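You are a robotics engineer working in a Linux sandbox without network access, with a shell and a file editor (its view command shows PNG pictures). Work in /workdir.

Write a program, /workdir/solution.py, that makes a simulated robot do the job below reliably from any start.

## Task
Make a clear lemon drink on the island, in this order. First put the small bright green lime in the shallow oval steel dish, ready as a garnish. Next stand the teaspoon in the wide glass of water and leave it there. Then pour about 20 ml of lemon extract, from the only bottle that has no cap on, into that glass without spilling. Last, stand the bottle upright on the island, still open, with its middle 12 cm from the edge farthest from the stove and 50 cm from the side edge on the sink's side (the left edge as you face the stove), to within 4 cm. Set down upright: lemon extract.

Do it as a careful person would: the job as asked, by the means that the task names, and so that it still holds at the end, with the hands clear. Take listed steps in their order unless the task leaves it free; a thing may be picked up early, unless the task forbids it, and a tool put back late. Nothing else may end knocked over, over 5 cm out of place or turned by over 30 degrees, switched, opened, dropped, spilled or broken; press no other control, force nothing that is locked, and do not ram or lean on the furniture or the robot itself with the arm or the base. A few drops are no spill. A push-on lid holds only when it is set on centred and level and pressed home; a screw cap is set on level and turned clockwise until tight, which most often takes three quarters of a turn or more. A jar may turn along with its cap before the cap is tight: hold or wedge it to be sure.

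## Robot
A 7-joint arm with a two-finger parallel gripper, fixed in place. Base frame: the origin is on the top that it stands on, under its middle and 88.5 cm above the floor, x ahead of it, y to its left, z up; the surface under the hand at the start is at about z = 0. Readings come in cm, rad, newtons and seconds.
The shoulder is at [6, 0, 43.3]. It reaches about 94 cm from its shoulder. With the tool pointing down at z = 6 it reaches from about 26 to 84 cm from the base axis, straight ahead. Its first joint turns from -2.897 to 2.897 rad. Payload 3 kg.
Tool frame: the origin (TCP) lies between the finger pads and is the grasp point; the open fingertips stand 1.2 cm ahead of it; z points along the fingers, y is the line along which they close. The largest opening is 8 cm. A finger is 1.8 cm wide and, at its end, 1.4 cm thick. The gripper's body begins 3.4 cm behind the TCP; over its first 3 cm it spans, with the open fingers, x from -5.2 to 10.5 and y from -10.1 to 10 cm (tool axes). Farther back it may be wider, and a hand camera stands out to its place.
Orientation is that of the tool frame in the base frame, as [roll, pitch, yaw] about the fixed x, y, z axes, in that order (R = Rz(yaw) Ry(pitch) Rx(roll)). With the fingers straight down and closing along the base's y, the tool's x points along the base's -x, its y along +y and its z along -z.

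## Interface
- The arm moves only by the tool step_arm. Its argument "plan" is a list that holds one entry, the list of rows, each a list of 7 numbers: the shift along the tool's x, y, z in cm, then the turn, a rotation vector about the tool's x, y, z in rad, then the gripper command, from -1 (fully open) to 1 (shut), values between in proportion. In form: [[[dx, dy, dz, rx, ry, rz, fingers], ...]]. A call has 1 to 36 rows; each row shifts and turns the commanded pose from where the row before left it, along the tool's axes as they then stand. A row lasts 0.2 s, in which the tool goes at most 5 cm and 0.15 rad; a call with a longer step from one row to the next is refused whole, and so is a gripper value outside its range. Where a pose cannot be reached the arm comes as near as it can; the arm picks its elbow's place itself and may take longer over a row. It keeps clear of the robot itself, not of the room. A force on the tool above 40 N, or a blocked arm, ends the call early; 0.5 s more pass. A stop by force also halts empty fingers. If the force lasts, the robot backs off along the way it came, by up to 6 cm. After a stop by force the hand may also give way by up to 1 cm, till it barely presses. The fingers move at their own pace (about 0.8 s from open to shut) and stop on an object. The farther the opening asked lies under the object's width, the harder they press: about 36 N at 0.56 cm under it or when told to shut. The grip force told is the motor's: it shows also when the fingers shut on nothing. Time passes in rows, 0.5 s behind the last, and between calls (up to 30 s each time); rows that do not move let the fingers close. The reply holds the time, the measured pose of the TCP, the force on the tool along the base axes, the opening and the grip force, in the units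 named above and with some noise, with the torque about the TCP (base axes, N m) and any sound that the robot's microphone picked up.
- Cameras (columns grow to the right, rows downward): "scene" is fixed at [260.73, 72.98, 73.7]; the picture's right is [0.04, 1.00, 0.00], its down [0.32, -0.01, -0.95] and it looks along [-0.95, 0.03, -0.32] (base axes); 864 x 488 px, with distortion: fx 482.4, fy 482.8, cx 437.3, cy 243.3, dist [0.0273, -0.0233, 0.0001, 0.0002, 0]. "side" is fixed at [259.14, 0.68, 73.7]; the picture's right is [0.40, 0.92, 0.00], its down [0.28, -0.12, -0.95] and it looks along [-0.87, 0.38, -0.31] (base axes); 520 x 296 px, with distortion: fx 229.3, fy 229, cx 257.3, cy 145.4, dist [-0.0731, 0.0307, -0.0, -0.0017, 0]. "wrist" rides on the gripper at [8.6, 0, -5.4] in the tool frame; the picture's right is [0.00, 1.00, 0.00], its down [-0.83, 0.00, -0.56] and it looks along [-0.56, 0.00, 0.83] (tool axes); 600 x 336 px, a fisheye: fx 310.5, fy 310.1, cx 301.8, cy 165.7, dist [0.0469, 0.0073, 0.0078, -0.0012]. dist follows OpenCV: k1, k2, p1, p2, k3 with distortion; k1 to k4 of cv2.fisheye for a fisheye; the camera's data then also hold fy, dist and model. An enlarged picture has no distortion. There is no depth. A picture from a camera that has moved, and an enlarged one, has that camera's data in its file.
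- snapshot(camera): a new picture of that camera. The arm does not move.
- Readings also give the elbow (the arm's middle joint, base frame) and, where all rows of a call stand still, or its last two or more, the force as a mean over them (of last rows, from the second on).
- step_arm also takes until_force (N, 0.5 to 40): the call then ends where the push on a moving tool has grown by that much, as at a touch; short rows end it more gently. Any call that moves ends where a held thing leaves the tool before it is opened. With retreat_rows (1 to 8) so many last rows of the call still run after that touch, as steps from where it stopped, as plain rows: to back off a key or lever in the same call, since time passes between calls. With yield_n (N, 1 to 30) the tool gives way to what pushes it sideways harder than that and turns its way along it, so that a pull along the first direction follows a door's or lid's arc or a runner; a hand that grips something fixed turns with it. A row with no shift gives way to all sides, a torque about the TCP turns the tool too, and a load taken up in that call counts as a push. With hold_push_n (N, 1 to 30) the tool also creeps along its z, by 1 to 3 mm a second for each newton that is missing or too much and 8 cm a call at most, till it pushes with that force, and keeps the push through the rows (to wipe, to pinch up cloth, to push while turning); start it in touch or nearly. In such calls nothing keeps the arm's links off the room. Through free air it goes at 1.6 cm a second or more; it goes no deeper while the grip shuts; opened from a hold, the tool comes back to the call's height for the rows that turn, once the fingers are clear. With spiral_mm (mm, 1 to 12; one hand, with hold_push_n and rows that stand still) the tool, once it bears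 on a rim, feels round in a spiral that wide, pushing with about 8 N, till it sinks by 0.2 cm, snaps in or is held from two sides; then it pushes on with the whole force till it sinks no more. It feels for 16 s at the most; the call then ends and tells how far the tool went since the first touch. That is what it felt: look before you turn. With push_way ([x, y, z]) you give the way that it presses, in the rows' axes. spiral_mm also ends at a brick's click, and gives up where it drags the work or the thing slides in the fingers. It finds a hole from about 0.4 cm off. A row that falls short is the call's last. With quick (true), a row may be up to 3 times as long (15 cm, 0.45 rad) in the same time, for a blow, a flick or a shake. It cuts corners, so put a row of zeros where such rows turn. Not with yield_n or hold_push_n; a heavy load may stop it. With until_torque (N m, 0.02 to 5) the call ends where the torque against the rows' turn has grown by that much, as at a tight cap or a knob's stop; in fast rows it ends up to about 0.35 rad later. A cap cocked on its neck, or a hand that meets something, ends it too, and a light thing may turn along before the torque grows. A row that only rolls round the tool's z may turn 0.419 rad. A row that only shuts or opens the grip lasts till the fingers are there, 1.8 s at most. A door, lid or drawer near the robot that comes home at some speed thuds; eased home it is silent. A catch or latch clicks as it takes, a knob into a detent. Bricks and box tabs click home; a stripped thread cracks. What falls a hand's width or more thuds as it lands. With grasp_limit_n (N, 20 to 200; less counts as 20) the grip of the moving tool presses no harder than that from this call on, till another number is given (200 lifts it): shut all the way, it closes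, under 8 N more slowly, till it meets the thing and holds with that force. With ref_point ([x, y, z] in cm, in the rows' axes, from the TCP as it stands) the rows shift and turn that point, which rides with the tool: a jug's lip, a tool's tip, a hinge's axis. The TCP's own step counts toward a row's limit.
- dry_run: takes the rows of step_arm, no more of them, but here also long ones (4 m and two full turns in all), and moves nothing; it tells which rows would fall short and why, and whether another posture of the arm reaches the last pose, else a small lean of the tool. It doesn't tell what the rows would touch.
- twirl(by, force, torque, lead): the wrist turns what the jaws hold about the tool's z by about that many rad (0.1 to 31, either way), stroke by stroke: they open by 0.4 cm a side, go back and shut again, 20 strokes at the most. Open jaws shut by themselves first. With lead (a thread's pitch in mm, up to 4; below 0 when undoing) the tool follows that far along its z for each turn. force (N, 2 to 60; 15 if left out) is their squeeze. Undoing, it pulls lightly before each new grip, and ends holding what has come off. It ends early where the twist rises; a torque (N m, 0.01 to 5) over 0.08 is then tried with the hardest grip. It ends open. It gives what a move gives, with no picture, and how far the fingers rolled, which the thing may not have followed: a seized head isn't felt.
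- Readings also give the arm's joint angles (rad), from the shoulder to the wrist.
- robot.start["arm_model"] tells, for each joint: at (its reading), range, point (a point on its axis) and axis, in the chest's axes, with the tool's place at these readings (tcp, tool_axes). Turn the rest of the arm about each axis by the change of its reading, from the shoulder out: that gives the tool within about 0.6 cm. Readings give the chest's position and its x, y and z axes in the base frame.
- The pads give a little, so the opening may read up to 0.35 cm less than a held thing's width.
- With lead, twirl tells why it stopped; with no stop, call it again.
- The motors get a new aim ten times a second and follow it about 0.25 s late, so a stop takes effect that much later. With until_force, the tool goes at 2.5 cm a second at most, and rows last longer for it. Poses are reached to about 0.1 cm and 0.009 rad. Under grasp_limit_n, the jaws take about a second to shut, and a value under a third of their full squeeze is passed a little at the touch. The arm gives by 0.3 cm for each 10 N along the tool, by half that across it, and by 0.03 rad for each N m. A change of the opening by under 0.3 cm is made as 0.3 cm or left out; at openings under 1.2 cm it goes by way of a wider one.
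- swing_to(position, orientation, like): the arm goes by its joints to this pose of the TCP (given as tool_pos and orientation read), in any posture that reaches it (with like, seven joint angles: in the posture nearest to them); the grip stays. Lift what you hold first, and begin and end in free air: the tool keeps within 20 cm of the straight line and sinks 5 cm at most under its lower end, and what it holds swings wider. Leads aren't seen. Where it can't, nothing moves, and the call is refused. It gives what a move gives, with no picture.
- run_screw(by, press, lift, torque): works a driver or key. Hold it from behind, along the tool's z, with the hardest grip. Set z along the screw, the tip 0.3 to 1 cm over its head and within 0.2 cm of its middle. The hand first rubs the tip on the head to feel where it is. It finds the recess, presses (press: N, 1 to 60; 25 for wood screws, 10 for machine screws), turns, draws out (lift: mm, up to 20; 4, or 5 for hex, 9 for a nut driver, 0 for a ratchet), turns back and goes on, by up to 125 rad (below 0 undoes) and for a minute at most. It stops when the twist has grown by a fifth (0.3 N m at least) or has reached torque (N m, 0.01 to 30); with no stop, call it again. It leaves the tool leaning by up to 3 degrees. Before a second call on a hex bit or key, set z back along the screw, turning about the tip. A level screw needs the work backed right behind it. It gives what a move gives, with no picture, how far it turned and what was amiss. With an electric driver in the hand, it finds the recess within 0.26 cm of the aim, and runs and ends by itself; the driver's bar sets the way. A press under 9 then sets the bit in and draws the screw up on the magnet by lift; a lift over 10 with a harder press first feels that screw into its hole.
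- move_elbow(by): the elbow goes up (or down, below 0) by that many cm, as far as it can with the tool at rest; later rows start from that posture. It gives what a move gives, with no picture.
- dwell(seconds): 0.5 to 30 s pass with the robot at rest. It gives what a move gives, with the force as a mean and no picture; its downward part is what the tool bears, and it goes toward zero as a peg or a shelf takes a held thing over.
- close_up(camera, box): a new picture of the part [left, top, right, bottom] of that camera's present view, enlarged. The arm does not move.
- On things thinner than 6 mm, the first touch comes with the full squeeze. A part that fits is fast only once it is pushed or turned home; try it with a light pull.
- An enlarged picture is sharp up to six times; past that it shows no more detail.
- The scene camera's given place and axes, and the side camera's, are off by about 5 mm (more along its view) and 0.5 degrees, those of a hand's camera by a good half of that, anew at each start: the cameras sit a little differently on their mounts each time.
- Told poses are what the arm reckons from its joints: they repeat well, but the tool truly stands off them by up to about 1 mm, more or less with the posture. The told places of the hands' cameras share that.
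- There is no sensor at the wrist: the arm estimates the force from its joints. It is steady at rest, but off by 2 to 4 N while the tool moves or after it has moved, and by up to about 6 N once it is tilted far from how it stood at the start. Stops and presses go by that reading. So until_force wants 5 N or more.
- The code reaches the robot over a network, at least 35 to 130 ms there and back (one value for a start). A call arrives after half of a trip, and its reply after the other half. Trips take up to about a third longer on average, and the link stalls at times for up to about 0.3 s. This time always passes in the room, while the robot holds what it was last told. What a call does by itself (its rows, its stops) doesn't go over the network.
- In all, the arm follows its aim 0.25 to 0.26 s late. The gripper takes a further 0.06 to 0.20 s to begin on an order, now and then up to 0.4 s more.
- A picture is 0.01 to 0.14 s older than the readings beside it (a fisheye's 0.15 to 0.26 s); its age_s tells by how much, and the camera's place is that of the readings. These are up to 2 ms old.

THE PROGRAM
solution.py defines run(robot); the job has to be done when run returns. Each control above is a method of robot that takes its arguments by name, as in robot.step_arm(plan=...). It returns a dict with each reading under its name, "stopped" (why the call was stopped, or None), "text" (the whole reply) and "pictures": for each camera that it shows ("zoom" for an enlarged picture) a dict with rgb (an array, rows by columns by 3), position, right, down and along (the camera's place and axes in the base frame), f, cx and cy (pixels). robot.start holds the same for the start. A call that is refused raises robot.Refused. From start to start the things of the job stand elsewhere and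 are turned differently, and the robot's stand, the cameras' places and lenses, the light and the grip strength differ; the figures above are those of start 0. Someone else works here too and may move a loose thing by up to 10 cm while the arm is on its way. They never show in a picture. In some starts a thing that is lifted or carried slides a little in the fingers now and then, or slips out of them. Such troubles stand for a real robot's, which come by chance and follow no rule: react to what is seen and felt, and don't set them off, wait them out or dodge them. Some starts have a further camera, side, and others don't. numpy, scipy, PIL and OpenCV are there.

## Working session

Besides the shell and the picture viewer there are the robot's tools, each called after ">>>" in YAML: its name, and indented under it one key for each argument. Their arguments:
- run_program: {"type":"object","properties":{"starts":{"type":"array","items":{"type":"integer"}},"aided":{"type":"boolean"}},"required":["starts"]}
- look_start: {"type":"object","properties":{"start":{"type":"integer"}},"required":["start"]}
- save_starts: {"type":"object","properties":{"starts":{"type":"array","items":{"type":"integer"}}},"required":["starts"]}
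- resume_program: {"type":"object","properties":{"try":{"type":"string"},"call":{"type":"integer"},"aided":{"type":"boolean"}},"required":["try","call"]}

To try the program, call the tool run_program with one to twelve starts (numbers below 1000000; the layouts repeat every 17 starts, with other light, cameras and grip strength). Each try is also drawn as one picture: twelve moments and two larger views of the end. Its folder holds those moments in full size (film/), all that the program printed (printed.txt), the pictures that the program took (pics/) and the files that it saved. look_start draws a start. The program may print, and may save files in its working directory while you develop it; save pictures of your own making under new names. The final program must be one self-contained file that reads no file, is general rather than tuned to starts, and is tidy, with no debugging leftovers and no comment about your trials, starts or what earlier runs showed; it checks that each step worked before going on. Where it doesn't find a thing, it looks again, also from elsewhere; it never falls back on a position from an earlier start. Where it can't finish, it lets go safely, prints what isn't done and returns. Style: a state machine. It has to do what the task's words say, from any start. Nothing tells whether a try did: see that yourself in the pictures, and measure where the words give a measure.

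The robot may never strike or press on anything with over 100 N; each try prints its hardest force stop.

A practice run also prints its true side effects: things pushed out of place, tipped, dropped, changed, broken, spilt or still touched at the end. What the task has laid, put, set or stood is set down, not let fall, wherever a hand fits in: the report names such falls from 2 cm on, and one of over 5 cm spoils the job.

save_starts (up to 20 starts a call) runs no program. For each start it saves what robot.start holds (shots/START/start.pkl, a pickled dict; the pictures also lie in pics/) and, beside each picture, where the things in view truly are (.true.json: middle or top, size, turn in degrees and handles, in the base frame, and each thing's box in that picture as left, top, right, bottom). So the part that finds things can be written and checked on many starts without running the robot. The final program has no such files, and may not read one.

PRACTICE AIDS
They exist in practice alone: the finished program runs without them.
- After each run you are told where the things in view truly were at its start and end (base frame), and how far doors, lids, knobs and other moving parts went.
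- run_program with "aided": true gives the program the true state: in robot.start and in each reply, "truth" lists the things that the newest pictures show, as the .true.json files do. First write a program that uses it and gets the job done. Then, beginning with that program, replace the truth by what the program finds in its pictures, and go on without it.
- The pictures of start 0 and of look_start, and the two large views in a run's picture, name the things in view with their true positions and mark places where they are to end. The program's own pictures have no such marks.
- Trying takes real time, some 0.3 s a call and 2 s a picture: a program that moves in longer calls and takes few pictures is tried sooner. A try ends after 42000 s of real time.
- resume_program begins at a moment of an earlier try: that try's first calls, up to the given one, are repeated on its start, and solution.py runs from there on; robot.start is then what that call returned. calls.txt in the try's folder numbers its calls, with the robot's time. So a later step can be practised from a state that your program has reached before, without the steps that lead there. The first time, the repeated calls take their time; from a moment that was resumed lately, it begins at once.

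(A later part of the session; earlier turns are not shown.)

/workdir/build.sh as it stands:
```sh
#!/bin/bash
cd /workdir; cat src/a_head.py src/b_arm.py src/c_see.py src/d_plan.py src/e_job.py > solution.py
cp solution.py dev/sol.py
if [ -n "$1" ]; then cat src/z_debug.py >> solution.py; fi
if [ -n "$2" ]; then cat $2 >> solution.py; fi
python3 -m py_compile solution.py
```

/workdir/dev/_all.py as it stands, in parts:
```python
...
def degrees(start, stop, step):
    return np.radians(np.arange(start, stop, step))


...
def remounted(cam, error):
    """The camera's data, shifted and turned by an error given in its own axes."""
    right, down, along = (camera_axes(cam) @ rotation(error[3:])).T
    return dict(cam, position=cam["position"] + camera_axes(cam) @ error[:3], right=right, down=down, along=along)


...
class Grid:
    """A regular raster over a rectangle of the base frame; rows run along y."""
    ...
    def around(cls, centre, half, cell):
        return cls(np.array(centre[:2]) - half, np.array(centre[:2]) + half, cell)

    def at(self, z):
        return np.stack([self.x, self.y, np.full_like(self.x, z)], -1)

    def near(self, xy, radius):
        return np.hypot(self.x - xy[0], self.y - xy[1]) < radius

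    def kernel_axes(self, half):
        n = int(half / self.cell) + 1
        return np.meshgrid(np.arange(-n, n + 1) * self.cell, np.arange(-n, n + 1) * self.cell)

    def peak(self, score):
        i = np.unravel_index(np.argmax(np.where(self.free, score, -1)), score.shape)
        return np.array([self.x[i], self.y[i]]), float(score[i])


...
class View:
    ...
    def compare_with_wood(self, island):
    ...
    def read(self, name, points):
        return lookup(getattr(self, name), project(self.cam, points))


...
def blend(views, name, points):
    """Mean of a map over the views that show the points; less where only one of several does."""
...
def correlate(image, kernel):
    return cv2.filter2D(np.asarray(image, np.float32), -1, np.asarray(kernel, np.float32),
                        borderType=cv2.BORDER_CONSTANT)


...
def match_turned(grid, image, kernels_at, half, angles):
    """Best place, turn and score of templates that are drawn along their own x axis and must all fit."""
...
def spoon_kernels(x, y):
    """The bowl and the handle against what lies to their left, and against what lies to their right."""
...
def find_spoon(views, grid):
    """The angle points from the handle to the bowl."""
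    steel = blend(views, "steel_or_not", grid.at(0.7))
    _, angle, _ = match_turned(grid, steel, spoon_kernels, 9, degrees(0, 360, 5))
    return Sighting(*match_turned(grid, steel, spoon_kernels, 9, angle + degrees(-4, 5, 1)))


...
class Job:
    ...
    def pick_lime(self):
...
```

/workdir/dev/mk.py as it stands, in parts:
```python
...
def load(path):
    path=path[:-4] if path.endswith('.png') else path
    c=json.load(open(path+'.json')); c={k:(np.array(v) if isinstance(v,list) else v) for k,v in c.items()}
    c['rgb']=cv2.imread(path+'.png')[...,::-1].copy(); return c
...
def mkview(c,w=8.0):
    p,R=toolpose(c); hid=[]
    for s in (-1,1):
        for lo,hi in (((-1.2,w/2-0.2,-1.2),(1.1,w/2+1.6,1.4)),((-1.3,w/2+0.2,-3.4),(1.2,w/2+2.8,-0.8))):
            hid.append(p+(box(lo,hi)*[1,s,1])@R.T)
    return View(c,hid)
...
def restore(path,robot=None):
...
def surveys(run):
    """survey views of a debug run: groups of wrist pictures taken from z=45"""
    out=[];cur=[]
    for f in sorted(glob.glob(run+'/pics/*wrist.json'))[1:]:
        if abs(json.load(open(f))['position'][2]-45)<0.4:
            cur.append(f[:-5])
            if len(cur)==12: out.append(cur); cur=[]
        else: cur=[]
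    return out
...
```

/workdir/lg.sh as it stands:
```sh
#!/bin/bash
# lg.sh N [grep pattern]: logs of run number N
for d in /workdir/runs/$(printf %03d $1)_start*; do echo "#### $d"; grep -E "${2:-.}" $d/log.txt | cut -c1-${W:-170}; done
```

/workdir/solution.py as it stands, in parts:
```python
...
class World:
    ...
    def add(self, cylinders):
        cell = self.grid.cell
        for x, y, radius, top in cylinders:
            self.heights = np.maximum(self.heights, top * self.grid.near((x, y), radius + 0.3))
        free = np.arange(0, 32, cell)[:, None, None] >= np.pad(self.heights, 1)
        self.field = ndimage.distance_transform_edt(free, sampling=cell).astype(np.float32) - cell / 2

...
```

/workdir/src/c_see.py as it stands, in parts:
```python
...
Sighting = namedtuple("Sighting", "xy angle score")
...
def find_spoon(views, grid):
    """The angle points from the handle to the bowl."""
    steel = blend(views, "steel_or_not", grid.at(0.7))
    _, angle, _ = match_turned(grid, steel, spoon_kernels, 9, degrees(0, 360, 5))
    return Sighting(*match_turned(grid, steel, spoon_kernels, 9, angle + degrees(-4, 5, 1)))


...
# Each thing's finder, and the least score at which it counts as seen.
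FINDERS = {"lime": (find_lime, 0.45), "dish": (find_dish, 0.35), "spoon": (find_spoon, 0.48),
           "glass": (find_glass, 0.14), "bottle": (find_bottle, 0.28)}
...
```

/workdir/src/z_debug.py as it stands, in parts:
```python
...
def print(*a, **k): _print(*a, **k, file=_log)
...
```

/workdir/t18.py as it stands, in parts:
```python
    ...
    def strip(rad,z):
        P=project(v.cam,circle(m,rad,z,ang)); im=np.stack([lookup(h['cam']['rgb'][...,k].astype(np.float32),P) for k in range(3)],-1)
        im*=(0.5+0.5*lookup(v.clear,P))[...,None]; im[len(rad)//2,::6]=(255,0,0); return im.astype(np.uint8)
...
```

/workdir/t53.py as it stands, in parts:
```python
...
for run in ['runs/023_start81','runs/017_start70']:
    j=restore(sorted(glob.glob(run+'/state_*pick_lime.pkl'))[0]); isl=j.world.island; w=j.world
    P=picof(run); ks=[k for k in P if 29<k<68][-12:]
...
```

View /tmp/a.png

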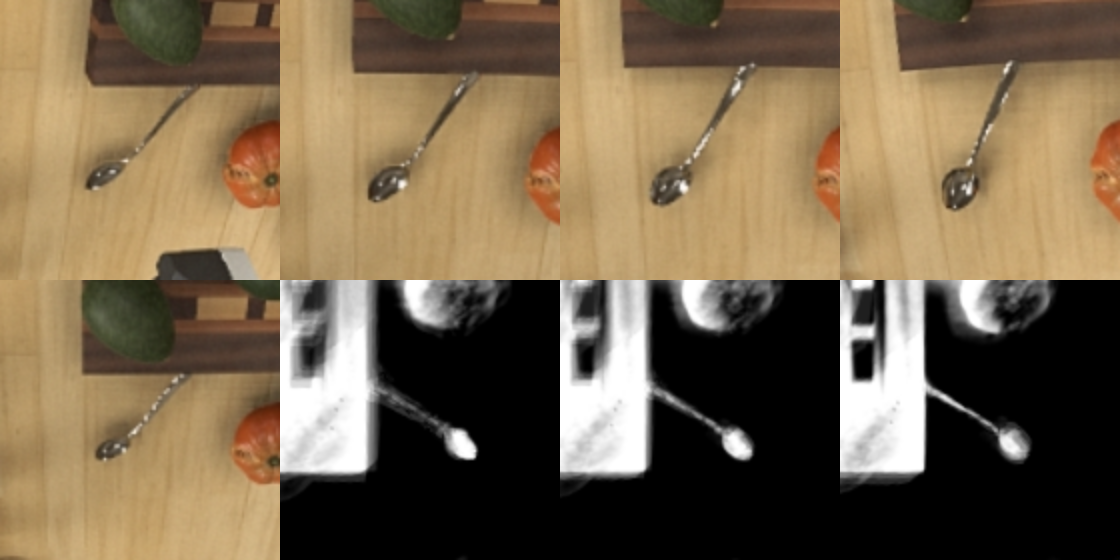

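```bash
cd /workdir && cat > t57.py <<'E'
import sys; sys.path.insert(0,'dev')
from mk import *
V,isl=pickle.load(open('/tmp/V.pkl','rb'))
g=Grid.around((75.5,-28.2),14,0.2)
for v in V:
    if v.read('clear',np.array([[75.5,-28.2,1.9]]))[0]>0.5: print('single',v.cam['position'],find_spoon([v],g))
P={z:blend(V,'steel_or_not',g.at(z)) for z in (0.7,1.2,1.7,2.2,2.7,3.2)}
for zs in ((0.7,2.2),(0.7,2.7),(0.7,1.7,2.7),(1.2,2.2,3.2)):
    print(zs,match_turned(g,np.max([P[z] for z in zs],0),spoon_kernels,9,degrees(0,360,3)))
print(dict(zip(('flat',),[match_turned(g,P[0.7],spoon_kernels,9,degrees(0,360,3))])))
# two planes
x,y=g.kernel_axes(9); best=(0,)
for zh in (1.7,2.2,2.7):
  best=(0,)
  for a in degrees(0,360,3):
    c,s=math.cos(a),math.sin(a); u=c*x+s*y
    ks=spoon_kernels(u,c*y-s*x)
    xy,sc=g.peak(np.min([correlate(P[0.7],k*(u>2))+correlate(P[zh],k*(u<=2)) for k in ks],0))
    if sc>best[0]: best=(sc,xy,math.degrees(a))
  print(zh,best)
E
python3 t57.py; grep -h -o "^   spoon .* s[0-9.]*" runs/0{17,20,23,24}_*/log.txt | grep -o "s0.*" | sort | uniq -c | tr '\n' ' '
```

```text
single [ 48.86 -46.49  45.19] Sighting(xy=array([ 62.5, -26.6]), angle=4.71238898038469, score=0.4069361090660095)
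single [ 57.53 -34.39  45.22] Sighting(xy=array([ 75.5, -27.8]), angle=5.689773361501514, score=0.4670372009277344)
single [ 61.13 -26.96  45.25] Sighting(xy=array([ 75.7, -28.2]), angle=5.724679946541401, score=0.5312849879264832)
single [ 65.27 -13.    45.25] Sighting(xy=array([ 74.9, -28.2]), angle=5.759586531581287, score=0.5736813545227051)
single [ 40.95 -33.19  45.24] Sighting(xy=array([ 62.7, -26.6]), angle=4.71238898038469, score=0.4350017309188843)
(0.7, 2.2) (array([ 75.1, -28. ]), 5.707226654021458, 0.4891451299190521)
(0.7, 2.7) (array([ 75.1, -28.2]), 5.707226654021458, 0.4532754719257355)
(0.7, 1.7, 2.7) (array([ 74.9, -28. ]), 5.707226654021458, 0.5005912184715271)
(1.2, 2.2, 3.2) (array([ 74.7, -28. ]), 5.707226654021458, 0.46451011300086975)
{'flat': (array([ 67.7, -26.8]), 4.9218284906240095, 0.32807546854019165)}
1.7 (0.4126279354095459, array([ 75.5, -28.2]), 327.0)
2.2 (0.43809324502944946, array([ 75.5, -28.2]), 330.0)
2.7 (0.4270617961883545, array([ 75.3, -28.2]), 330.0)
      3 s0.64       2 s0.65       7 s0.66       5 s0.67       3 s0.68       2 s0.69       2 s0.70       1 s0.71       2 s0.72       2 s0.73       6 s0.74       3 s0.75       1 s0.76       3 s0.77       1 s0.78 
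```

```bash
cd /workdir && cat > t58.py <<'E'
import sys; sys.path.insert(0,'dev')
from mk import *
for run in sorted(glob.glob('runs/017_*')+glob.glob('runs/02[034]_*')):
    st=sorted(glob.glob(run+'/state_*pick_lime.pkl'))[0]; j=restore(st); w=j.world
    m=np.array([l for l in open(run+'/log.txt') if 'mount' in l][0].replace('[',' ').replace(']',' ').split()[1:],float); m[3:]=np.radians(m[3:])
    pics=[f[:-5] for f in sorted(glob.glob(run+'/pics/*wrist.json'),key=lambda f:int(os.path.basename(f).split('_')[0]))][10:]
    V=[]
    for f in pics:
        c=load(f)
        if abs(c['position'][2]-45)>0.6: break
        v=mkview(c); v.cam=remounted(c,m); V.append(v.compare_with_wood(w.island))
    g=Grid(w.island.corner,w.island.corner+[112,62],0.2)
    for n in ('lime','dish','glass','bottle'): g.free&=~g.near(w.things[n].xy,5.0)
    P=[blend(V,'steel_or_not',g.at(z)) for z in (0.7,1.7,2.7)]
    t=match_turned(g,np.max(P,0),spoon_kernels,9,degrees(0,360,5))
    g.free&=~g.near(w.things['spoon'].xy,10)
    a=match_turned(g,P[0],spoon_kernels,9,degrees(0,360,5)); b=match_turned(g,np.max(P,0),spoon_kernels,9,degrees(0,360,5))
    print(run,len(V),'true %.2f / %.2f'%(w.things['spoon'].score,t[2]),'false flat %.2f'%a[2],'propped %.2f'%b[2],b[0]-w.island.corner,flush=True)
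E
python3 t58.py
```

```text
runs/017_start55 12 true 0.75 / 0.73 false flat 0.40 propped 0.40 [10.8 14.4]
runs/017_start59 12 true 0.75 / 0.65 false flat 0.38 propped 0.41 [ 9.  15.8]
runs/017_start63 12 true 0.74 / 0.66 false flat 0.37 propped 0.41 [ 9.8 14.6]
runs/017_start67 12 true 0.78 / 0.72 false flat 0.41 propped 0.41 [ 9. 15.]
runs/017_start70 12 true 0.67 / 0.57 false flat 0.39 propped 0.40 [ 8.  15.2]
runs/017_start71 12 true 0.74 / 0.64 false flat 0.39 propped 0.39 [10.6 14.4]
runs/020_start64 12 true 0.64 / 0.58 false flat 0.37 propped 0.39 [100.2  28.8]
runs/020_start66 12 true 0.76 / 0.72 false flat 0.40 propped 0.40 [11.4 14. ]
runs/020_start69 12 true 0.71 / 0.64 false flat 0.40 propped 0.39 [11.  14.2]
runs/023_start56 12 true 0.75 / 0.64 false flat 0.41 propped 0.41 [ 9.6 14.8]
runs/023_start57 12 true 0.67 / 0.61 false flat 0.39 propped 0.40 [ 8.8 15. ]
runs/023_start58 12 true 0.67 / 0.61 false flat 0.38 propped 0.41 [55.4 24.6]
runs/023_start60 12 true 0.70 / 0.63 false flat 0.38 propped 0.39 [99.8 28.6]
runs/023_start61 12 true 0.73 / 0.66 false flat 0.39 propped 0.38 [ 9. 16.]
runs/023_start81 12 true 0.68 / 0.59 false flat 0.37 propped 0.39 [ 8.6 16. ]
runs/024_start61 14 true 0.73 / 0.66 false flat 0.39 propped 0.38 [ 9. 16.]
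runs/024_start81 14 true 0.68 / 0.59 false flat 0.39 propped 0.39 [ 8.2 16. ]
```

```bash
cd /workdir && python3 - <<'E'
def sub(f,a,b):
    s=open(f).read(); assert s.count(a)==1,(f,a,s.count(a)); open(f,'w').write(s.replace(a,b))
sub('src/c_see.py','''    """The angle points from the handle to the bowl."""
    steel = blend(views, "steel_or_not", grid.at(0.7))
    _, angle, _ = match_turned(grid, steel, spoon_kernels, 9, degrees(0, 360, 5))
    return Sighting(*match_turned(grid, steel, spoon_kernels, 9, angle + degrees(-4, 5, 1)))
''','''    """A spoon that lies flat, or else propped on something. The angle points from the handle to the bowl."""
    for heights in ((0.7,), (0.7, 1.7, 2.7)):
        steel = np.max([blend(views, "steel_or_not", grid.at(z)) for z in heights], 0)
        _, angle, _ = match_turned(grid, steel, spoon_kernels, 9, degrees(0, 360, 5))
        seen = Sighting(*match_turned(grid, steel, spoon_kernels, 9, angle + degrees(-4, 5, 1)))
        if seen.score > FINDERS["spoon"][1]:
            break
    return seen
''')
sub('src/c_see.py','(find_spoon, 0.48)','(find_spoon, 0.45)')
E
grep mount runs/023_start81/log.txt >> runs/027_start81/log.txt; sed -n 228,236p runs/027_start81/calls.txt
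./res.sh runs/027_start81 state_120_survey.pkl survey
```

```text
228 344.8 s step_arm
229 346.4 s step_arm
230 347.5 s dwell
231 349.1 s step_arm
232 350.5 s step_arm
233 351.5 s step_arm
234 353.3 s step_arm
235 354.9 s step_arm
236 358.4 s swing_to
```

>>> resume_program:
  try: "027_start81"
  call: 233
  aided: true

```text
start 81: the program ran to its end; ended at 839 s after 272 calls; force stops 0; side effects: none; picture: runs/028_start81/film.png
truly, at the start (base frame, cm): lime middle [15.8, -60.7, 2.3], turned 96.0 degrees; steel spoon rest middle [54.5, -65.1, 0.9], turned 128.0 degrees; teaspoon middle [78.8, -32.5, 0.7], turned -32.0 degrees; glass top [29.4, -67.2, 0.9], turned 86.0 degrees; two-tier wire stand middle [164.2, 146.5, 18.1], turned 0.0 degrees; lemon extract bottle middle [7.7, -72.7, 5.4], turned -119.0 degrees; tasting glass middle [29.4, -67.2, 4.6], turned 86.0 degrees; island top top [48.1, -27.5, 0.0], turned 0.0 degrees; avocado middle [42.6, -9.5, 6.4], turned 0.0 degrees; avocado middle [41.1, -24.0, 6.0], turned 0.0 degrees; avocado middle [50.6, -10.5, 6.2], turned 0.0 degrees; avocado middle [48.5, -17.1, 5.3], turned 0.0 degrees; orange middle [35.8, -6.2, 6.0], turned 0.0 degrees; avocado middle [35.7, -28.3, 5.7], turned 0.0 degrees; avocado middle [57.7, -19.4, 6.0], turned 0.0 degrees; orange middle [54.4, -4.1, 6.0], turned 0.0 degrees
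truly, at the end (base frame, cm): lime middle [55.5, -66.0, 2.8], turned 126.0 degrees; steel spoon rest middle [54.5, -65.1, 0.9], turned 128.0 degrees; teaspoon middle [28.8, -68.3, 6.6], turned 65.0 degrees; glass top [29.4, -67.2, 0.9], turned 86.0 degrees; two-tier wire stand middle [164.2, 146.5, 18.1], turned 0.0 degrees; lemon extract bottle middle [37.7, -64.0, 5.4], turned 169.0 degrees; tasting glass middle [29.4, -67.2, 4.6], turned 86.0 degrees; avocado middle [52.2, -29.0, 5.6], turned 0.0 degrees; avocado middle [35.7, -28.3, 5.7], turned 0.0 degrees; avocado middle [41.1, -24.0, 6.0], turned 0.0 degrees; avocado middle [62.9, -29.8, 5.6], turned 0.0 degrees; small measuring glass middle [73.5, -45.0, 2.8], turned 0.0 degrees; vanilla extract bottle cap middle [10.5, -46.2, 10.3], turned -3.0 degrees; avocado middle [57.7, -19.4, 6.0], turned 0.0 degrees; avocado middle [48.5, -17.1, 5.3], turned 0.0 degrees; vanilla extract bottle middle [10.5, -46.2, 5.4], turned -3.0 degrees
truly, parts that move: left island drawer slides from 0 (shut) to 380 (open) mm: 0 at the start, 0 to 0 on the way, 0 at the end
END [0, 1, 2, 3] {'survey': 3, 'pick_spoon': 3}
```

```bash
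cd /workdir; W=150 ./lg.sh 28 '^[a-z_]+: |^poured|^==|TRUTH.*spoon|stopped|   spoon|sight.*spoon'; ./build.sh; awk 'length>120{print FILENAME": "FNR}' solution.py; python3 -m pyflakes solution.py 2>&1 | head; python3 - <<'E'
import re,ast
s=open('/workdir/solution.py').read()
t=ast.parse(s); names=set()
for n in ast.walk(t):
    if isinstance(n,(ast.FunctionDef,ast.ClassDef)): names.add(n.name)
for n in t.body:
    if isinstance(n,ast.Assign):
        for x in ast.walk(n.targets[0]):
            if isinstance(x,ast.Name): names.add(x.id)
print([n for n in names if len(re.findall(r'\b'+n+r'\b',s))<2])
print(len(s.split('\n')), [l.strip() for l in s.split('\n') if '#' in l and '# ---' not in l])
E
```

```text
#### /workdir/runs/028_start81
== survey call 1 t=352.8
   spoon [ 76.  -28.8] a314 s0.52 err [ 0.  -0.1] 3
== pick_spoon call 45 t=400.5
   sight #50 spoon [ 75.96 -28.84] a312 s0.80 err [-0.04 -0.14] 1 shift 0.27
   sight #53 spoon [ 75.92 -28.76] a312 s0.83 err [-0.08 -0.06] 1 shift 0.09
pick_spoon: the fingers did not shut on the spoon
== clear_hand call 60 t=443.1
== survey call 62 t=445.5
      [TRUTH t=464.0 spoon: [76.0, -28.7, 0.7] -> [75.3, -29.4, 0.7] yaw -69.0 tilt 13]
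   spoon [ 75.2 -29.4] a294 s0.58 err [-0.1  0. ] 3
== pick_spoon call 106 t=489.6
   sight #111 spoon [ 75.16 -29.32] a293 s0.79 err [-0.14  0.08] 2 shift 0.19
   sight #114 spoon [ 75.24 -29.36] a294 s0.72 err [-0.06  0.04] 3 shift 0.19
== survey call 119 t=533.8
      [TRUTH t=552.4 spoon: [75.3, -29.4, 0.7] -> [76.7, -35.2, 0.7] yaw -69.0 tilt 0]
   spoon [ 76.6 -35.2] a293 s0.70 err [-0.1  0. ] 2
== pick_spoon call 163 t=582.6
   sight #168 spoon [ 76.56 -35.12] a291 s0.83 err [-0.14  0.08] 0 shift 0.30
   sight #171 spoon [ 76.52 -35.04] a291 s0.86 err [-0.18  0.16] 0 shift 0.09
== place_spoon call 179 t=627.6
== check_spoon call 195 t=662.6
      [TRUTH t=671.5 spoon: [29.4, -67.8, 8.2] -> [28.8, -68.3, 6.6] yaw 65.0 tilt 56]
== pick_bottle call 206 t=676.1
== pour call 219 t=697.9
poured 18.0 ml
== place_bottle call 260 t=799.4
== check_bottle call 268 t=835.8
python3.13: No module named pyflakes
[]
1686 ['# What the task asks for.', '# Shapes of the things.', "# Balls (x, y, z, radius) that cover a thing as it rests on the top; the spoon's bowl lies along x.", '# The hand, in the tool frame.', '# A straight move to place p and orientation R; twist says which way round the vertical it turns.', "# Each thing's finder, and the least score at which it counts as seen.", 'SLIDE = 3.0  # how far a held thing may sink in the fingers unnoticed', '# One way to do a step: what it costs as such, its legs, and what the step needs to know of it.', 'LIME_SLACK = 0.9  # fingers that open any wider wedge themselves in the dish', "SPOON_BOWL, SPOON_END = 4.7, -5.0  # from the spoon's middle", 'SWAY = 0.08  # how far the bottle may turn in the fingers when it slides', 'MOST_ML_PER_RAD = 250.0  # a little more than the bottle gives when it is tilted further', '# Looking', '# Taking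 and letting go', '# States']
```

```bash
cd /workdir && cp solution.py dev/final_029.py && grep -c "Spy\|pickle" solution.py
```

```text
0
```

>>> run_program:
  starts: [102,103,104,105,106,107,108,109,110,111,112,113]

```text
start 102: the program ran to its end; ended at 411 s after 217 calls; force stops 0; side effects: none; picture: runs/029_start102/film.png
truly, at the start (base frame, cm): lime middle [40.8, -44.6, 2.3], turned -50.0 degrees; steel spoon rest middle [49.7, -65.0, 0.9], turned -180.0 degrees; teaspoon middle [61.1, -48.1, 0.7], turned -18.0 degrees; glass top [23.0, -49.9, 0.9], turned -145.0 degrees; two-tier wire stand middle [164.2, 146.5, 18.1], turned 0.0 degrees; lemon extract bottle middle [0.7, -60.0, 5.4], turned 75.0 degrees; tasting glass middle [23.0, -49.9, 4.6], turned -145.0 degrees; mint extract bottle cap middle [2.5, -47.0, 10.3], turned 6.0 degrees; vanilla extract bottle cap middle [10.5, -46.2, 10.3], turned -3.0 degrees; mint extract bottle middle [2.5, -47.0, 5.4], turned 6.0 degrees; vanilla extract bottle middle [10.5, -46.2, 5.4], turned -3.0 degrees; lemon extract bottle cap middle [-5.0, -65.0, 0.7], turned 0.0 degrees
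truly, at the end (base frame, cm): lime middle [49.9, -65.3, 2.7], turned 105.0 degrees; steel spoon rest middle [49.7, -65.0, 0.9], turned -180.0 degrees; teaspoon middle [23.4, -48.7, 6.6], turned -101.0 degrees; glass top [23.0, -49.9, 0.9], turned -145.0 degrees; two-tier wire stand middle [164.2, 146.5, 18.1], turned 0.0 degrees; lemon extract bottle middle [38.1, -63.7, 5.4], turned 87.0 degrees; tasting glass middle [23.0, -49.9, 4.6], turned -145.0 degrees; island top top [48.1, -27.5, 0.0], turned 0.0 degrees; vanilla extract bottle cap middle [10.5, -46.2, 10.3], turned -3.0 degrees; vanilla extract bottle middle [10.5, -46.2, 5.4], turned -3.0 degrees; mint extract bottle cap middle [2.5, -47.0, 10.3], turned 6.0 degrees; mint extract bottle middle [2.5, -47.0, 5.4], turned 6.0 degrees; lemon extract bottle cap middle [-5.0, -65.0, 0.7], turned 0.0 degrees; left island drawer middle [23.9, -51.0, -14.4], slid to 0.0 (shut 0.0, open 38.0); avocado middle [35.7, -28.3, 5.7], turned 0.0 degrees
truly, parts that move: left island drawer slides from 0 (shut) to 380 (open) mm: 0 at the start, 0 to 0 on the way, 0 at the end; right island drawer slides from 0 (shut) to 380 (open) mm: 0 at the start, 0 to 0 on the way, 0 at the end
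poured 18.7 ml

start 103: the program ran to its end; ended at 395 s after 216 calls; force stops 0; side effects: none; picture: runs/029_start103/film.png
truly, at the start (base frame, cm): lime middle [41.4, -44.1, 2.3], turned 167.0 degrees; steel spoon rest middle [71.1, -53.1, 0.9], turned 96.0 degrees; teaspoon middle [51.1, -44.7, 0.7], turned -113.0 degrees; glass top [13.6, -46.3, 0.9], turned -89.0 degrees; two-tier wire stand middle [164.2, 156.5, 18.1], turned 0.0 degrees; lemon extract bottle middle [1.0, -60.8, 5.4], turned 121.0 degrees; tasting glass middle [13.6, -46.3, 4.6], turned -89.0 degrees; island top top [48.1, -17.5, 0.0], turned 0.0 degrees; mint extract bottle cap middle [2.5, -37.0, 10.3], turned 6.0 degrees; vanilla extract bottle cap middle [10.5, -36.2, 10.3], turned -3.0 degrees; mint extract bottle middle [2.5, -37.0, 5.4], turned 6.0 degrees; vanilla extract bottle middle [10.5, -36.2, 5.4], turned -3.0 degrees; lemon extract bottle cap middle [-5.0, -55.0, 0.7], turned 0.0 degrees
truly, at the end (base frame, cm): lime middle [71.1, -52.7, 2.7], turned -9.0 degrees; steel spoon rest middle [71.1, -53.1, 0.9], turned 96.0 degrees; teaspoon middle [12.6, -45.5, 6.6], turned -42.0 degrees; glass top [13.6, -46.3, 0.9], turned -89.0 degrees; two-tier wire stand middle [164.2, 156.5, 18.1], turned 0.0 degrees; lemon extract bottle middle [37.9, -53.9, 5.4], turned 166.0 degrees; tasting glass middle [13.6, -46.3, 4.6], turned -89.0 degrees; island top top [48.1, -17.5, 0.0], turned 0.0 degrees; vanilla extract bottle cap middle [10.5, -36.2, 10.3], turned -3.0 degrees; vanilla extract bottle middle [10.5, -36.2, 5.4], turned -3.0 degrees; mint extract bottle cap middle [2.5, -37.0, 10.3], turned 6.0 degrees; lemon extract bottle cap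 middle [-5.0, -55.0, 0.7], turned 0.0 degrees; mint extract bottle middle [2.5, -37.0, 5.4], turned 6.0 degrees
poured 19.9 ml

start 104: the program ran to its end; ended at 463 s after 269 calls; force stops 0; side effects: none; picture: runs/029_start104/film.png
truly, at the start (base frame, cm): lime middle [31.6, -46.3, 2.3], turned 164.0 degrees; steel spoon rest middle [75.8, -48.6, 0.9], turned 28.0 degrees; teaspoon middle [47.3, -20.1, 0.7], turned -158.0 degrees; glass top [26.2, -37.9, 0.9], turned -89.0 degrees; two-tier wire stand middle [164.2, 166.5, 18.1], turned 0.0 degrees; lemon extract bottle middle [1.4, -40.1, 5.4], turned -47.0 degrees; tasting glass middle [26.2, -37.9, 4.6], turned -89.0 degrees; island top top [48.1, -7.5, 0.0], turned 0.0 degrees; mint extract bottle cap middle [2.5, -27.0, 10.3], turned 6.0 degrees; vanilla extract bottle cap middle [10.5, -26.2, 10.3], turned -3.0 degrees; lemon extract bottle cap middle [-5.0, -45.0, 0.7], turned 0.0 degrees; mint extract bottle middle [2.5, -27.0, 5.4], turned 6.0 degrees; vanilla extract bottle middle [10.5, -26.2, 5.4], turned -3.0 degrees
truly, at the end (base frame, cm): lime middle [75.0, -48.1, 2.7], turned -52.0 degrees; steel spoon rest middle [75.8, -48.6, 0.9], turned 28.0 degrees; teaspoon middle [27.1, -37.0, 6.6], turned -137.0 degrees; glass top [26.2, -37.9, 0.9], turned -89.0 degrees; two-tier wire stand middle [164.2, 166.5, 18.1], turned 0.0 degrees; lemon extract bottle middle [37.7, -43.9, 5.4], turned -72.0 degrees; tasting glass middle [26.2, -37.9, 4.6], turned -89.0 degrees; island top top [48.1, -7.5, 0.0], turned 0.0 degrees; vanilla extract bottle cap middle [10.5, -26.2, 10.3], turned -3.0 degrees; vanilla extract bottle middle [10.5, -26.2, 5.4], turned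 -3.0 degrees; mint extract bottle cap middle [2.5, -27.0, 10.3], turned 6.0 degrees; lemon extract bottle cap middle [-5.0, -45.0, 0.7], turned 0.0 degrees; mint extract bottle middle [2.5, -27.0, 5.4], turned 6.0 degrees
poured 18.6 ml

start 105: the program ran to its end; ended at 519 s after 284 calls; force stops 0; side effects: none; picture: runs/029_start105/film.png
truly, at the start (base frame, cm): lime middle [11.7, -44.1, 2.3], turned -119.0 degrees; steel spoon rest middle [69.9, -55.2, 0.9], turned 43.0 degrees; teaspoon middle [62.4, -30.4, 0.7], turned -41.0 degrees; glass top [12.1, -60.6, 0.9], turned 159.0 degrees; two-tier wire stand middle [164.2, 156.5, 18.1], turned 0.0 degrees; lemon extract bottle middle [1.4, -57.5, 5.4], turned 119.0 degrees; tasting glass middle [12.1, -60.6, 4.6], turned 159.0 degrees; island top top [48.1, -17.5, 0.0], turned 0.0 degrees; mint extract bottle cap middle [2.5, -37.0, 10.3], turned 6.0 degrees; vanilla extract bottle cap middle [10.5, -36.2, 10.3], turned -3.0 degrees; mint extract bottle middle [2.5, -37.0, 5.4], turned 6.0 degrees; vanilla extract bottle middle [10.5, -36.2, 5.4], turned -3.0 degrees; lemon extract bottle cap middle [-5.0, -55.0, 0.7], turned 0.0 degrees
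truly, at the end (base frame, cm): lime middle [69.2, -54.5, 2.7], turned 82.0 degrees; steel spoon rest middle [69.9, -55.2, 0.9], turned 43.0 degrees; teaspoon middle [10.9, -60.1, 6.6], turned -17.0 degrees; glass top [12.1, -60.6, 0.9], turned 159.0 degrees; two-tier wire stand middle [164.2, 156.5, 18.1], turned 0.0 degrees; lemon extract bottle middle [37.8, -54.0, 5.4], turned 4.0 degrees; tasting glass middle [12.1, -60.6, 4.6], turned 159.0 degrees; island top top [48.1, -17.5, 0.0], turned 0.0 degrees; avocado middle [52.2, -19.0, 5.6], turned 0.0 degrees; small measuring glass middle [73.5, -35.0, 2.8], turned 0.0 degrees; avocado middle [62.9, -19.8, 5.6], turned 0.0 degrees; avocado middle [35.7, -18.3, 5.7], turned 0.0 degrees; orange concentrate bottle cap middle [84.0, -36.5, 10.3], turned 10.0 degrees; avocado middle [41.1, -14.0, 6.0], turned 0.0 degrees; orange concentrate bottle middle [84.0, -36.5, 5.4], turned 10.0 degrees; avocado middle [57.7, -9.4, 6.0], turned 0.0 degrees
truly, parts that move: right island drawer slides from 0 (shut) to 380 (open) mm: 0 at the start, 0 to 0 on the way, 0 at the end
poured 20.2 ml

start 106: the program ran to its end; ended at 553 s after 335 calls; force stops 0; side effects: none; picture: runs/029_start106/film.png
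truly, at the start (base frame, cm): lime middle [17.7, -32.2, 2.3], turned 14.0 degrees; steel spoon rest middle [73.9, -52.7, 0.9], turned -118.0 degrees; teaspoon middle [47.4, -35.9, 0.7], turned 0.0 degrees; glass top [19.4, -57.6, 0.9], turned 129.0 degrees; two-tier wire stand middle [164.2, 156.5, 18.1], turned 0.0 degrees; lemon extract bottle middle [1.7, -46.3, 5.4], turned -38.0 degrees; tasting glass middle [19.4, -57.6, 4.6], turned 129.0 degrees; island top top [48.1, -17.5, 0.0], turned 0.0 degrees; mint extract bottle cap middle [2.5, -37.0, 10.3], turned 6.0 degrees; vanilla extract bottle cap middle [10.5, -36.2, 10.3], turned -3.0 degrees; mint extract bottle middle [2.5, -37.0, 5.4], turned 6.0 degrees; lemon extract bottle cap middle [-5.0, -55.0, 0.7], turned 0.0 degrees; vanilla extract bottle middle [10.5, -36.2, 5.4], turned -3.0 degrees
truly, at the end (base frame, cm): lime middle [72.4, -51.5, 2.7], turned -160.0 degrees; steel spoon rest middle [73.9, -52.7, 0.9], turned -118.0 degrees; teaspoon middle [18.2, -58.1, 6.6], turned 35.0 degrees; glass top [19.4, -57.6, 0.9], turned 129.0 degrees; two-tier wire stand middle [164.2, 156.5, 18.1], turned 0.0 degrees; lemon extract bottle middle [37.3, -54.4, 5.4], turned 149.0 degrees; tasting glass middle [19.4, -57.6, 4.6], turned 129.0 degrees; island top top [48.1, -17.5, 0.0], turned 0.0 degrees; avocado middle [52.2, -19.0, 5.6], turned 0.0 degrees; small measuring glass middle [73.5, -35.0, 2.8], turned 0.0 degrees; avocado middle [62.9, -19.8, 5.6], turned 0.0 degrees; avocado middle [35.7, -18.3, 5.7], turned 0.0 degrees; avocado middle [41.1, -14.0, 6.0], turned 0.0 degrees; orange concentrate bottle middle [84.0, -36.5, 5.4], turned 10.0 degrees; avocado middle [57.7, -9.4, 6.0], turned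 0.0 degrees; vanilla extract bottle cap middle [10.5, -36.2, 10.3], turned -3.0 degrees
place_spoon: the spoon slipped out of the fingers
pick_spoon: the fingers did not shut on the spoon
poured 18.2 ml

start 107: the program ran to its end; ended at 453 s after 266 calls; force stops 0; side effects: none; picture: runs/029_start107/film.png
truly, at the start (base frame, cm): lime middle [17.6, -16.6, 2.3], turned -9.0 degrees; steel spoon rest middle [80.6, -40.4, 0.9], turned 42.0 degrees; teaspoon middle [46.9, -36.7, 0.7], turned -173.0 degrees; glass top [17.3, -41.8, 0.9], turned -142.0 degrees; two-tier wire stand middle [164.2, 166.5, 18.1], turned 0.0 degrees; lemon extract bottle middle [5.6, -49.5, 5.4], turned 93.0 degrees; tasting glass middle [17.3, -41.8, 4.6], turned -142.0 degrees; island top top [48.1, -7.5, 0.0], turned 0.0 degrees; avocado middle [41.1, -4.0, 6.0], turned 0.0 degrees; avocado middle [52.2, -9.0, 5.6], turned 0.0 degrees; avocado middle [35.7, -8.3, 5.7], turned 0.0 degrees; avocado middle [48.5, 2.9, 5.3], turned 0.0 degrees; avocado middle [57.7, 0.6, 6.0], turned 0.0 degrees; avocado middle [42.6, 10.5, 6.4], turned 0.0 degrees; avocado middle [50.6, 9.5, 6.2], turned 0.0 degrees; avocado middle [62.9, -9.8, 5.6], turned 0.0 degrees
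truly, at the end (base frame, cm): lime middle [79.6, -39.7, 2.7], turned -161.0 degrees; steel spoon rest middle [80.6, -40.4, 0.9], turned 41.0 degrees; teaspoon middle [16.7, -40.7, 6.6], turned -62.0 degrees; glass top [17.3, -41.8, 0.9], turned -142.0 degrees; two-tier wire stand middle [164.2, 166.5, 18.1], turned 0.0 degrees; lemon extract bottle middle [37.8, -43.7, 5.4], turned 132.0 degrees; tasting glass middle [17.3, -41.8, 4.6], turned -142.0 degrees; island top top [48.1, -7.5, 0.0], turned 0.0 degrees; vanilla extract bottle cap middle [10.5, -26.2, 10.3], turned -3.0 degrees; vanilla extract bottle middle [10.5, -26.2, 5.4], turned -3.0 degrees; mint extract bottle cap middle [2.5, -27.0, 10.3], turned 6.0 degrees; lemon extract bottle cap middle [-5.0, -45.0, 0.7], turned 0.0 degrees; mint extract bottle middle [2.5, -27.0, 5.4], turned 6.0 degrees; left island drawer middle [23.9, -31.0, -14.4], slid to 0.0 (shut 0.0, open 38.0)
truly, parts that move: left island drawer slides from 0 (shut) to 380 (open) mm: 0 at the start, 0 to 0 on the way, 0 at the end; right island drawer slides from 0 (shut) to 380 (open) mm: 0 at the start, 0 to 0 on the way, 0 at the end
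pick_spoon: the spoon slipped out of the fingers
poured 20.7 ml

start 108: the program ran to its end; ended at 365 s after 209 calls; force stops 0; side effects: none; picture: runs/029_start108/film.png
truly, at the start (base frame, cm): lime middle [36.6, -49.6, 2.3], turned -21.0 degrees; steel spoon rest middle [75.3, -44.8, 0.9], turned -132.0 degrees; teaspoon middle [48.4, -27.9, 0.7], turned -129.0 degrees; glass top [17.6, -40.3, 0.9], turned -98.0 degrees; two-tier wire stand middle [164.2, 166.5, 18.1], turned 0.0 degrees; lemon extract bottle middle [2.9, -46.9, 5.4], turned 84.0 degrees; tasting glass middle [17.6, -40.3, 4.6], turned -98.0 degrees; island top top [48.1, -7.5, 0.0], turned 0.0 degrees; vanilla extract bottle cap middle [10.5, -26.2, 10.3], turned -3.0 degrees
truly, at the end (base frame, cm): lime middle [76.5, -44.8, 2.7], turned -170.0 degrees; steel spoon rest middle [75.3, -44.8, 0.9], turned -131.0 degrees; teaspoon middle [18.5, -39.4, 6.6], turned -135.0 degrees; glass top [17.6, -40.3, 0.9], turned -97.0 degrees; two-tier wire stand middle [164.2, 166.5, 18.1], turned 0.0 degrees; lemon extract bottle middle [37.7, -44.1, 5.4], turned 100.0 degrees; tasting glass middle [17.6, -40.3, 4.6], turned -97.0 degrees; island top top [48.1, -7.5, 0.0], turned 0.0 degrees; vanilla extract bottle cap middle [10.5, -26.2, 10.3], turned -3.0 degrees; vanilla extract bottle middle [10.5, -26.2, 5.4], turned -3.0 degrees; mint extract bottle cap middle [2.5, -27.0, 10.3], turned 6.0 degrees; lemon extract bottle cap middle [-5.0, -45.0, 0.7], turned 0.0 degrees; mint extract bottle middle [2.5, -27.0, 5.4], turned 6.0 degrees; left island drawer middle [23.9, -31.0, -14.4], slid to 0.0 (shut 0.0, open 38.0)
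truly, parts that move: left island drawer slides from 0 (shut) to 380 (open) mm: 0 at the start, 0 to 0 on the way, 0 at the end; right island drawer slides from 0 (shut) to 380 (open) mm: 0 at the start, 0 to 0 on the way, 0 at the end
poured 19.9 ml

start 109: the program ran to its end; ended at 396 s after 217 calls; force stops 0; side effects: none; picture: runs/029_start109/film.png
truly, at the start (base frame, cm): lime middle [32.2, -51.5, 2.3], turned -175.0 degrees; steel spoon rest middle [53.2, -62.4, 0.9], turned 131.0 degrees; teaspoon middle [52.2, -47.4, 0.7], turned -157.0 degrees; glass top [23.9, -67.9, 0.9], turned -130.0 degrees; two-tier wire stand middle [164.2, 146.5, 18.1], turned 0.0 degrees; lemon extract bottle middle [7.4, -65.0, 5.4], turned -42.0 degrees; tasting glass middle [23.9, -67.9, 4.6], turned -130.0 degrees; mint extract bottle cap middle [2.5, -47.0, 10.3], turned 6.0 degrees; vanilla extract bottle cap middle [10.5, -46.2, 10.3], turned -3.0 degrees; mint extract bottle middle [2.5, -47.0, 5.4], turned 6.0 degrees; vanilla extract bottle middle [10.5, -46.2, 5.4], turned -3.0 degrees; lemon extract bottle cap middle [-5.0, -65.0, 0.7], turned 0.0 degrees
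truly, at the end (base frame, cm): lime middle [54.0, -62.2, 2.7], turned -167.0 degrees; steel spoon rest middle [53.2, -62.4, 0.9], turned 131.0 degrees; teaspoon middle [22.8, -68.5, 6.6], turned 28.0 degrees; glass top [23.9, -67.9, 0.9], turned -130.0 degrees; two-tier wire stand middle [164.2, 146.5, 18.1], turned 0.0 degrees; lemon extract bottle middle [37.5, -64.1, 5.4], turned -139.0 degrees; tasting glass middle [23.9, -67.9, 4.6], turned -130.0 degrees; avocado middle [35.7, -28.3, 5.7], turned 0.0 degrees; avocado middle [52.2, -29.0, 5.6], turned 0.0 degrees; avocado middle [41.1, -24.0, 6.0], turned 0.0 degrees; vanilla extract bottle cap middle [10.5, -46.2, 10.3], turned -3.0 degrees; avocado middle [62.9, -29.8, 5.6], turned 0.0 degrees; vanilla extract bottle middle [10.5, -46.2, 5.4], turned -3.0 degrees; avocado middle [48.5, -17.1, 5.3], turned 0.0 degrees; avocado middle [57.7, -19.4, 6.0], turned 0.0 degrees; small measuring glass middle [73.5, -45.0, 2.8], turned 0.0 degrees
truly, parts that move: left island drawer slides from 0 (shut) to 380 (open) mm: 0 at the start, 0 to 0 on the way, 0 at the end; right island drawer slides from 0 (shut) to 380 (open) mm: 0 at the start, 0 to 0 on the way, 0 at the end
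poured 18.5 ml

start 110: the program ran to its end; ended at 378 s after 211 calls; force stops 0; side effects: none; picture: runs/029_start110/film.png
truly, at the start (base frame, cm): lime middle [15.5, -27.4, 2.3], turned -44.0 degrees; steel spoon rest middle [57.4, -52.4, 0.9], turned 0.0 degrees; teaspoon middle [49.7, -39.2, 0.7], turned 113.0 degrees; glass top [26.9, -53.9, 0.9], turned -29.0 degrees; two-tier wire stand middle [164.2, 151.5, 18.1], turned 0.0 degrees; lemon extract bottle middle [-0.3, -51.2, 5.4], turned -6.0 degrees; tasting glass middle [26.9, -53.9, 4.6], turned -29.0 degrees; island top top [48.1, -22.5, 0.0], turned 0.0 degrees; avocado middle [35.7, -23.3, 5.7], turned 0.0 degrees; avocado middle [41.1, -19.0, 6.0], turned 0.0 degrees; avocado middle [52.2, -24.0, 5.6], turned 0.0 degrees; avocado middle [48.5, -12.1, 5.3], turned 0.0 degrees; avocado middle [57.7, -14.4, 6.0], turned 0.0 degrees; avocado middle [62.9, -24.8, 5.6], turned 0.0 degrees; avocado middle [42.6, -4.5, 6.4], turned 0.0 degrees; avocado middle [50.6, -5.5, 6.2], turned 0.0 degrees
truly, at the end (base frame, cm): lime middle [57.5, -52.1, 2.7], turned -120.0 degrees; steel spoon rest middle [57.4, -52.4, 0.9], turned 0.0 degrees; teaspoon middle [28.1, -54.1, 6.6], turned 168.0 degrees; glass top [26.9, -53.9, 0.9], turned -29.0 degrees; two-tier wire stand middle [164.2, 151.5, 18.1], turned 0.0 degrees; lemon extract bottle middle [38.8, -59.1, 5.4], turned -136.0 degrees; tasting glass middle [26.9, -53.9, 4.6], turned -29.0 degrees; avocado middle [52.2, -24.0, 5.6], turned 0.0 degrees; avocado middle [35.7, -23.3, 5.7], turned 0.0 degrees; avocado middle [62.9, -24.8, 5.6], turned 0.0 degrees; avocado middle [41.1, -19.0, 6.0], turned 0.0 degrees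; small measuring glass middle [73.5, -40.0, 2.8], turned 0.0 degrees; avocado middle [57.7, -14.4, 6.0], turned 0.0 degrees; vanilla extract bottle cap middle [10.5, -41.2, 10.3], turned -3.0 degrees; avocado middle [48.5, -12.1, 5.3], turned 0.0 degrees; orange concentrate bottle cap middle [84.0, -41.5, 10.3], turned 10.0 degrees
truly, parts that move: left island drawer slides from 0 (shut) to 380 (open) mm: 0 at the start, 0 to 0 on the way, 0 at the end; right island drawer slides from 0 (shut) to 380 (open) mm: 0 at the start, 0 to 0 on the way, 0 at the end
poured 19.6 ml

start 111: the program ran to its end; ended at 395 s after 211 calls; force stops 0; side effects: none; picture: runs/029_start111/film.png
truly, at the start (base frame, cm): lime middle [28.5, -38.4, 2.3], turned -97.0 degrees; steel spoon rest middle [62.0, -58.3, 0.9], turned 94.0 degrees; teaspoon middle [43.6, -57.2, 0.7], turned 99.0 degrees; glass top [28.3, -67.8, 0.9], turned 126.0 degrees; two-tier wire stand middle [164.2, 146.5, 18.1], turned 0.0 degrees; lemon extract bottle middle [3.5, -72.4, 5.4], turned 164.0 degrees; tasting glass middle [28.3, -67.8, 4.6], turned 126.0 degrees; island top top [48.1, -27.5, 0.0], turned 0.0 degrees; avocado middle [41.1, -24.0, 6.0], turned 0.0 degrees; avocado middle [35.7, -28.3, 5.7], turned 0.0 degrees; avocado middle [52.2, -29.0, 5.6], turned 0.0 degrees; avocado middle [48.5, -17.1, 5.3], turned 0.0 degrees; avocado middle [42.6, -9.5, 6.4], turned 0.0 degrees; avocado middle [57.7, -19.4, 6.0], turned 0.0 degrees; avocado middle [50.6, -10.5, 6.2], turned 0.0 degrees; orange middle [35.8, -6.2, 6.0], turned 0.0 degrees
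truly, at the end (base frame, cm): lime middle [62.7, -59.1, 2.7], turned -34.0 degrees; steel spoon rest middle [62.0, -58.3, 0.9], turned 94.0 degrees; teaspoon middle [27.3, -68.7, 6.6], turned 48.0 degrees; glass top [28.3, -67.8, 0.9], turned 126.0 degrees; two-tier wire stand middle [164.2, 146.5, 18.1], turned 0.0 degrees; lemon extract bottle middle [37.7, -64.2, 5.4], turned 111.0 degrees; tasting glass middle [28.3, -67.8, 4.6], turned 126.0 degrees; avocado middle [35.7, -28.3, 5.7], turned 0.0 degrees; avocado middle [52.2, -29.0, 5.6], turned 0.0 degrees; avocado middle [41.1, -24.0, 6.0], turned 0.0 degrees; vanilla extract bottle cap middle [10.5, -46.2, 10.3], turned -3.0 degrees; avocado middle [62.9, -29.8, 5.6], turned 0.0 degrees; vanilla extract bottle middle [10.5, -46.2, 5.4], turned -3.0 degrees; avocado middle [48.5, -17.1, 5.3], turned 0.0 degrees; small measuring glass middle [73.5, -45.0, 2.8], turned 0.0 degrees; avocado middle [57.7, -19.4, 6.0], turned 0.0 degrees
poured 20.9 ml

start 112: the program ran to its end; ended at 379 s after 205 calls; force stops 0; side effects: none; picture: runs/029_start112/film.png
truly, at the start (base frame, cm): lime middle [21.3, -28.3, 2.3], turned -12.0 degrees; steel spoon rest middle [58.6, -52.7, 0.9], turned 66.0 degrees; teaspoon middle [46.5, -44.4, 0.7], turned -105.0 degrees; glass top [26.3, -57.3, 0.9], turned 58.0 degrees; two-tier wire stand middle [164.2, 146.5, 18.1], turned 0.0 degrees; lemon extract bottle middle [5.6, -66.6, 5.4], turned -71.0 degrees; tasting glass middle [26.3, -57.3, 4.6], turned 58.0 degrees; island top top [48.1, -27.5, 0.0], turned 0.0 degrees; mint extract bottle cap middle [2.5, -47.0, 10.3], turned 6.0 degrees; vanilla extract bottle cap middle [10.5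, -46.2, 10.3], turned -3.0 degrees; mint extract bottle middle [2.5, -47.0, 5.4], turned 6.0 degrees; vanilla extract bottle middle [10.5, -46.2, 5.4], turned -3.0 degrees; lemon extract bottle cap middle [-5.0, -65.0, 0.7], turned 0.0 degrees
truly, at the end (base frame, cm): lime middle [58.5, -52.8, 2.7], turned -61.0 degrees; steel spoon rest middle [58.6, -52.7, 0.9], turned 66.0 degrees; teaspoon middle [26.9, -56.1, 6.6], turned -121.0 degrees; glass top [26.3, -57.3, 0.9], turned 58.0 degrees; two-tier wire stand middle [164.2, 146.5, 18.1], turned 0.0 degrees; lemon extract bottle middle [38.5, -63.3, 5.4], turned -160.0 degrees; tasting glass middle [26.3, -57.3, 4.6], turned 58.0 degrees; avocado middle [52.2, -29.0, 5.6], turned 0.0 degrees; avocado middle [35.7, -28.3, 5.7], turned 0.0 degrees; avocado middle [41.1, -24.0, 6.0], turned 0.0 degrees; avocado middle [62.9, -29.8, 5.6], turned 0.0 degrees; small measuring glass middle [73.5, -45.0, 2.8], turned 0.0 degrees; avocado middle [57.7, -19.4, 6.0], turned 0.0 degrees; avocado middle [48.5, -17.1, 5.3], turned 0.0 degrees; vanilla extract bottle cap middle [10.5, -46.2, 10.3], turned -3.0 degrees; vanilla extract bottle middle [10.5, -46.2, 5.4], turned -3.0 degrees
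truly, parts that move: left island drawer slides from 0 (shut) to 380 (open) mm: 0 at the start, 0 to 0 on the way, 0 at the end; right island drawer slides from 0 (shut) to 380 (open) mm: 0 at the start, 0 to 0 on the way, 0 at the end
poured 19.2 ml

start 113: the program ran to its end; ended at 476 s after 280 calls; force stops 0; side effects: none; picture: runs/029_start113/film.png
truly, at the start (base frame, cm): lime middle [43.2, -37.9, 2.3], turned -46.0 degrees; steel spoon rest middle [62.8, -54.3, 0.9], turned 10.0 degrees; teaspoon middle [56.4, -38.8, 0.7], turned 72.0 degrees; glass top [18.9, -45.8, 0.9], turned -79.0 degrees; two-tier wire stand middle [164.2, 151.5, 18.1], turned 0.0 degrees; lemon extract bottle middle [6.5, -51.2, 5.4], turned 73.0 degrees; tasting glass middle [18.9, -45.8, 4.6], turned -79.0 degrees; mint extract bottle cap middle [2.5, -42.0, 10.3], turned 6.0 degrees; vanilla extract bottle cap middle [10.5, -41.2, 10.3], turned -3.0 degrees; mint extract bottle middle [2.5, -42.0, 5.4], turned 6.0 degrees; vanilla extract bottle middle [10.5, -41.2, 5.4], turned -3.0 degrees; lemon extract bottle cap middle [-5.0, -60.0, 0.7], turned 0.0 degrees
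truly, at the end (base frame, cm): lime middle [63.9, -54.1, 2.7], turned 178.0 degrees; steel spoon rest middle [62.8, -54.3, 0.9], turned 10.0 degrees; teaspoon middle [20.1, -45.4, 6.6], turned -159.0 degrees; glass top [18.9, -45.8, 0.9], turned -79.0 degrees; two-tier wire stand middle [164.2, 151.5, 18.1], turned 0.0 degrees; lemon extract bottle middle [37.9, -58.9, 5.4], turned 51.0 degrees; tasting glass middle [18.9, -45.8, 4.6], turned -79.0 degrees; island top top [48.1, -22.5, 0.0], turned 0.0 degrees; vanilla extract bottle cap middle [10.5, -41.2, 10.3], turned -3.0 degrees; vanilla extract bottle middle [10.5, -41.2, 5.4], turned -3.0 degrees; mint extract bottle cap middle [2.5, -42.0, 10.3], turned 6.0 degrees; mint extract bottle middle [2.5, -42.0, 5.4], turned 6.0 degrees; lemon extract bottle cap middle [-5.0, -60.0, 0.7], turned 0.0 degrees; left island drawer middle [23.9, -46.0, -14.4], slid to 0.0 (shut 0.0, open 38.0); avocado middle [35.7, -23.3, 5.7], turned 0.0 degrees
truly, parts that move: left island drawer slides from 0 (shut) to 380 (open) mm: 0 at the start, 0 to 0 on the way, 0 at the end; right island drawer slides from 0 (shut) to 380 (open) mm: 0 at the start, 0 to 0 on the way, 0 at the end
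place_spoon: the spoon slipped out of the fingers
poured 18.5 ml
```

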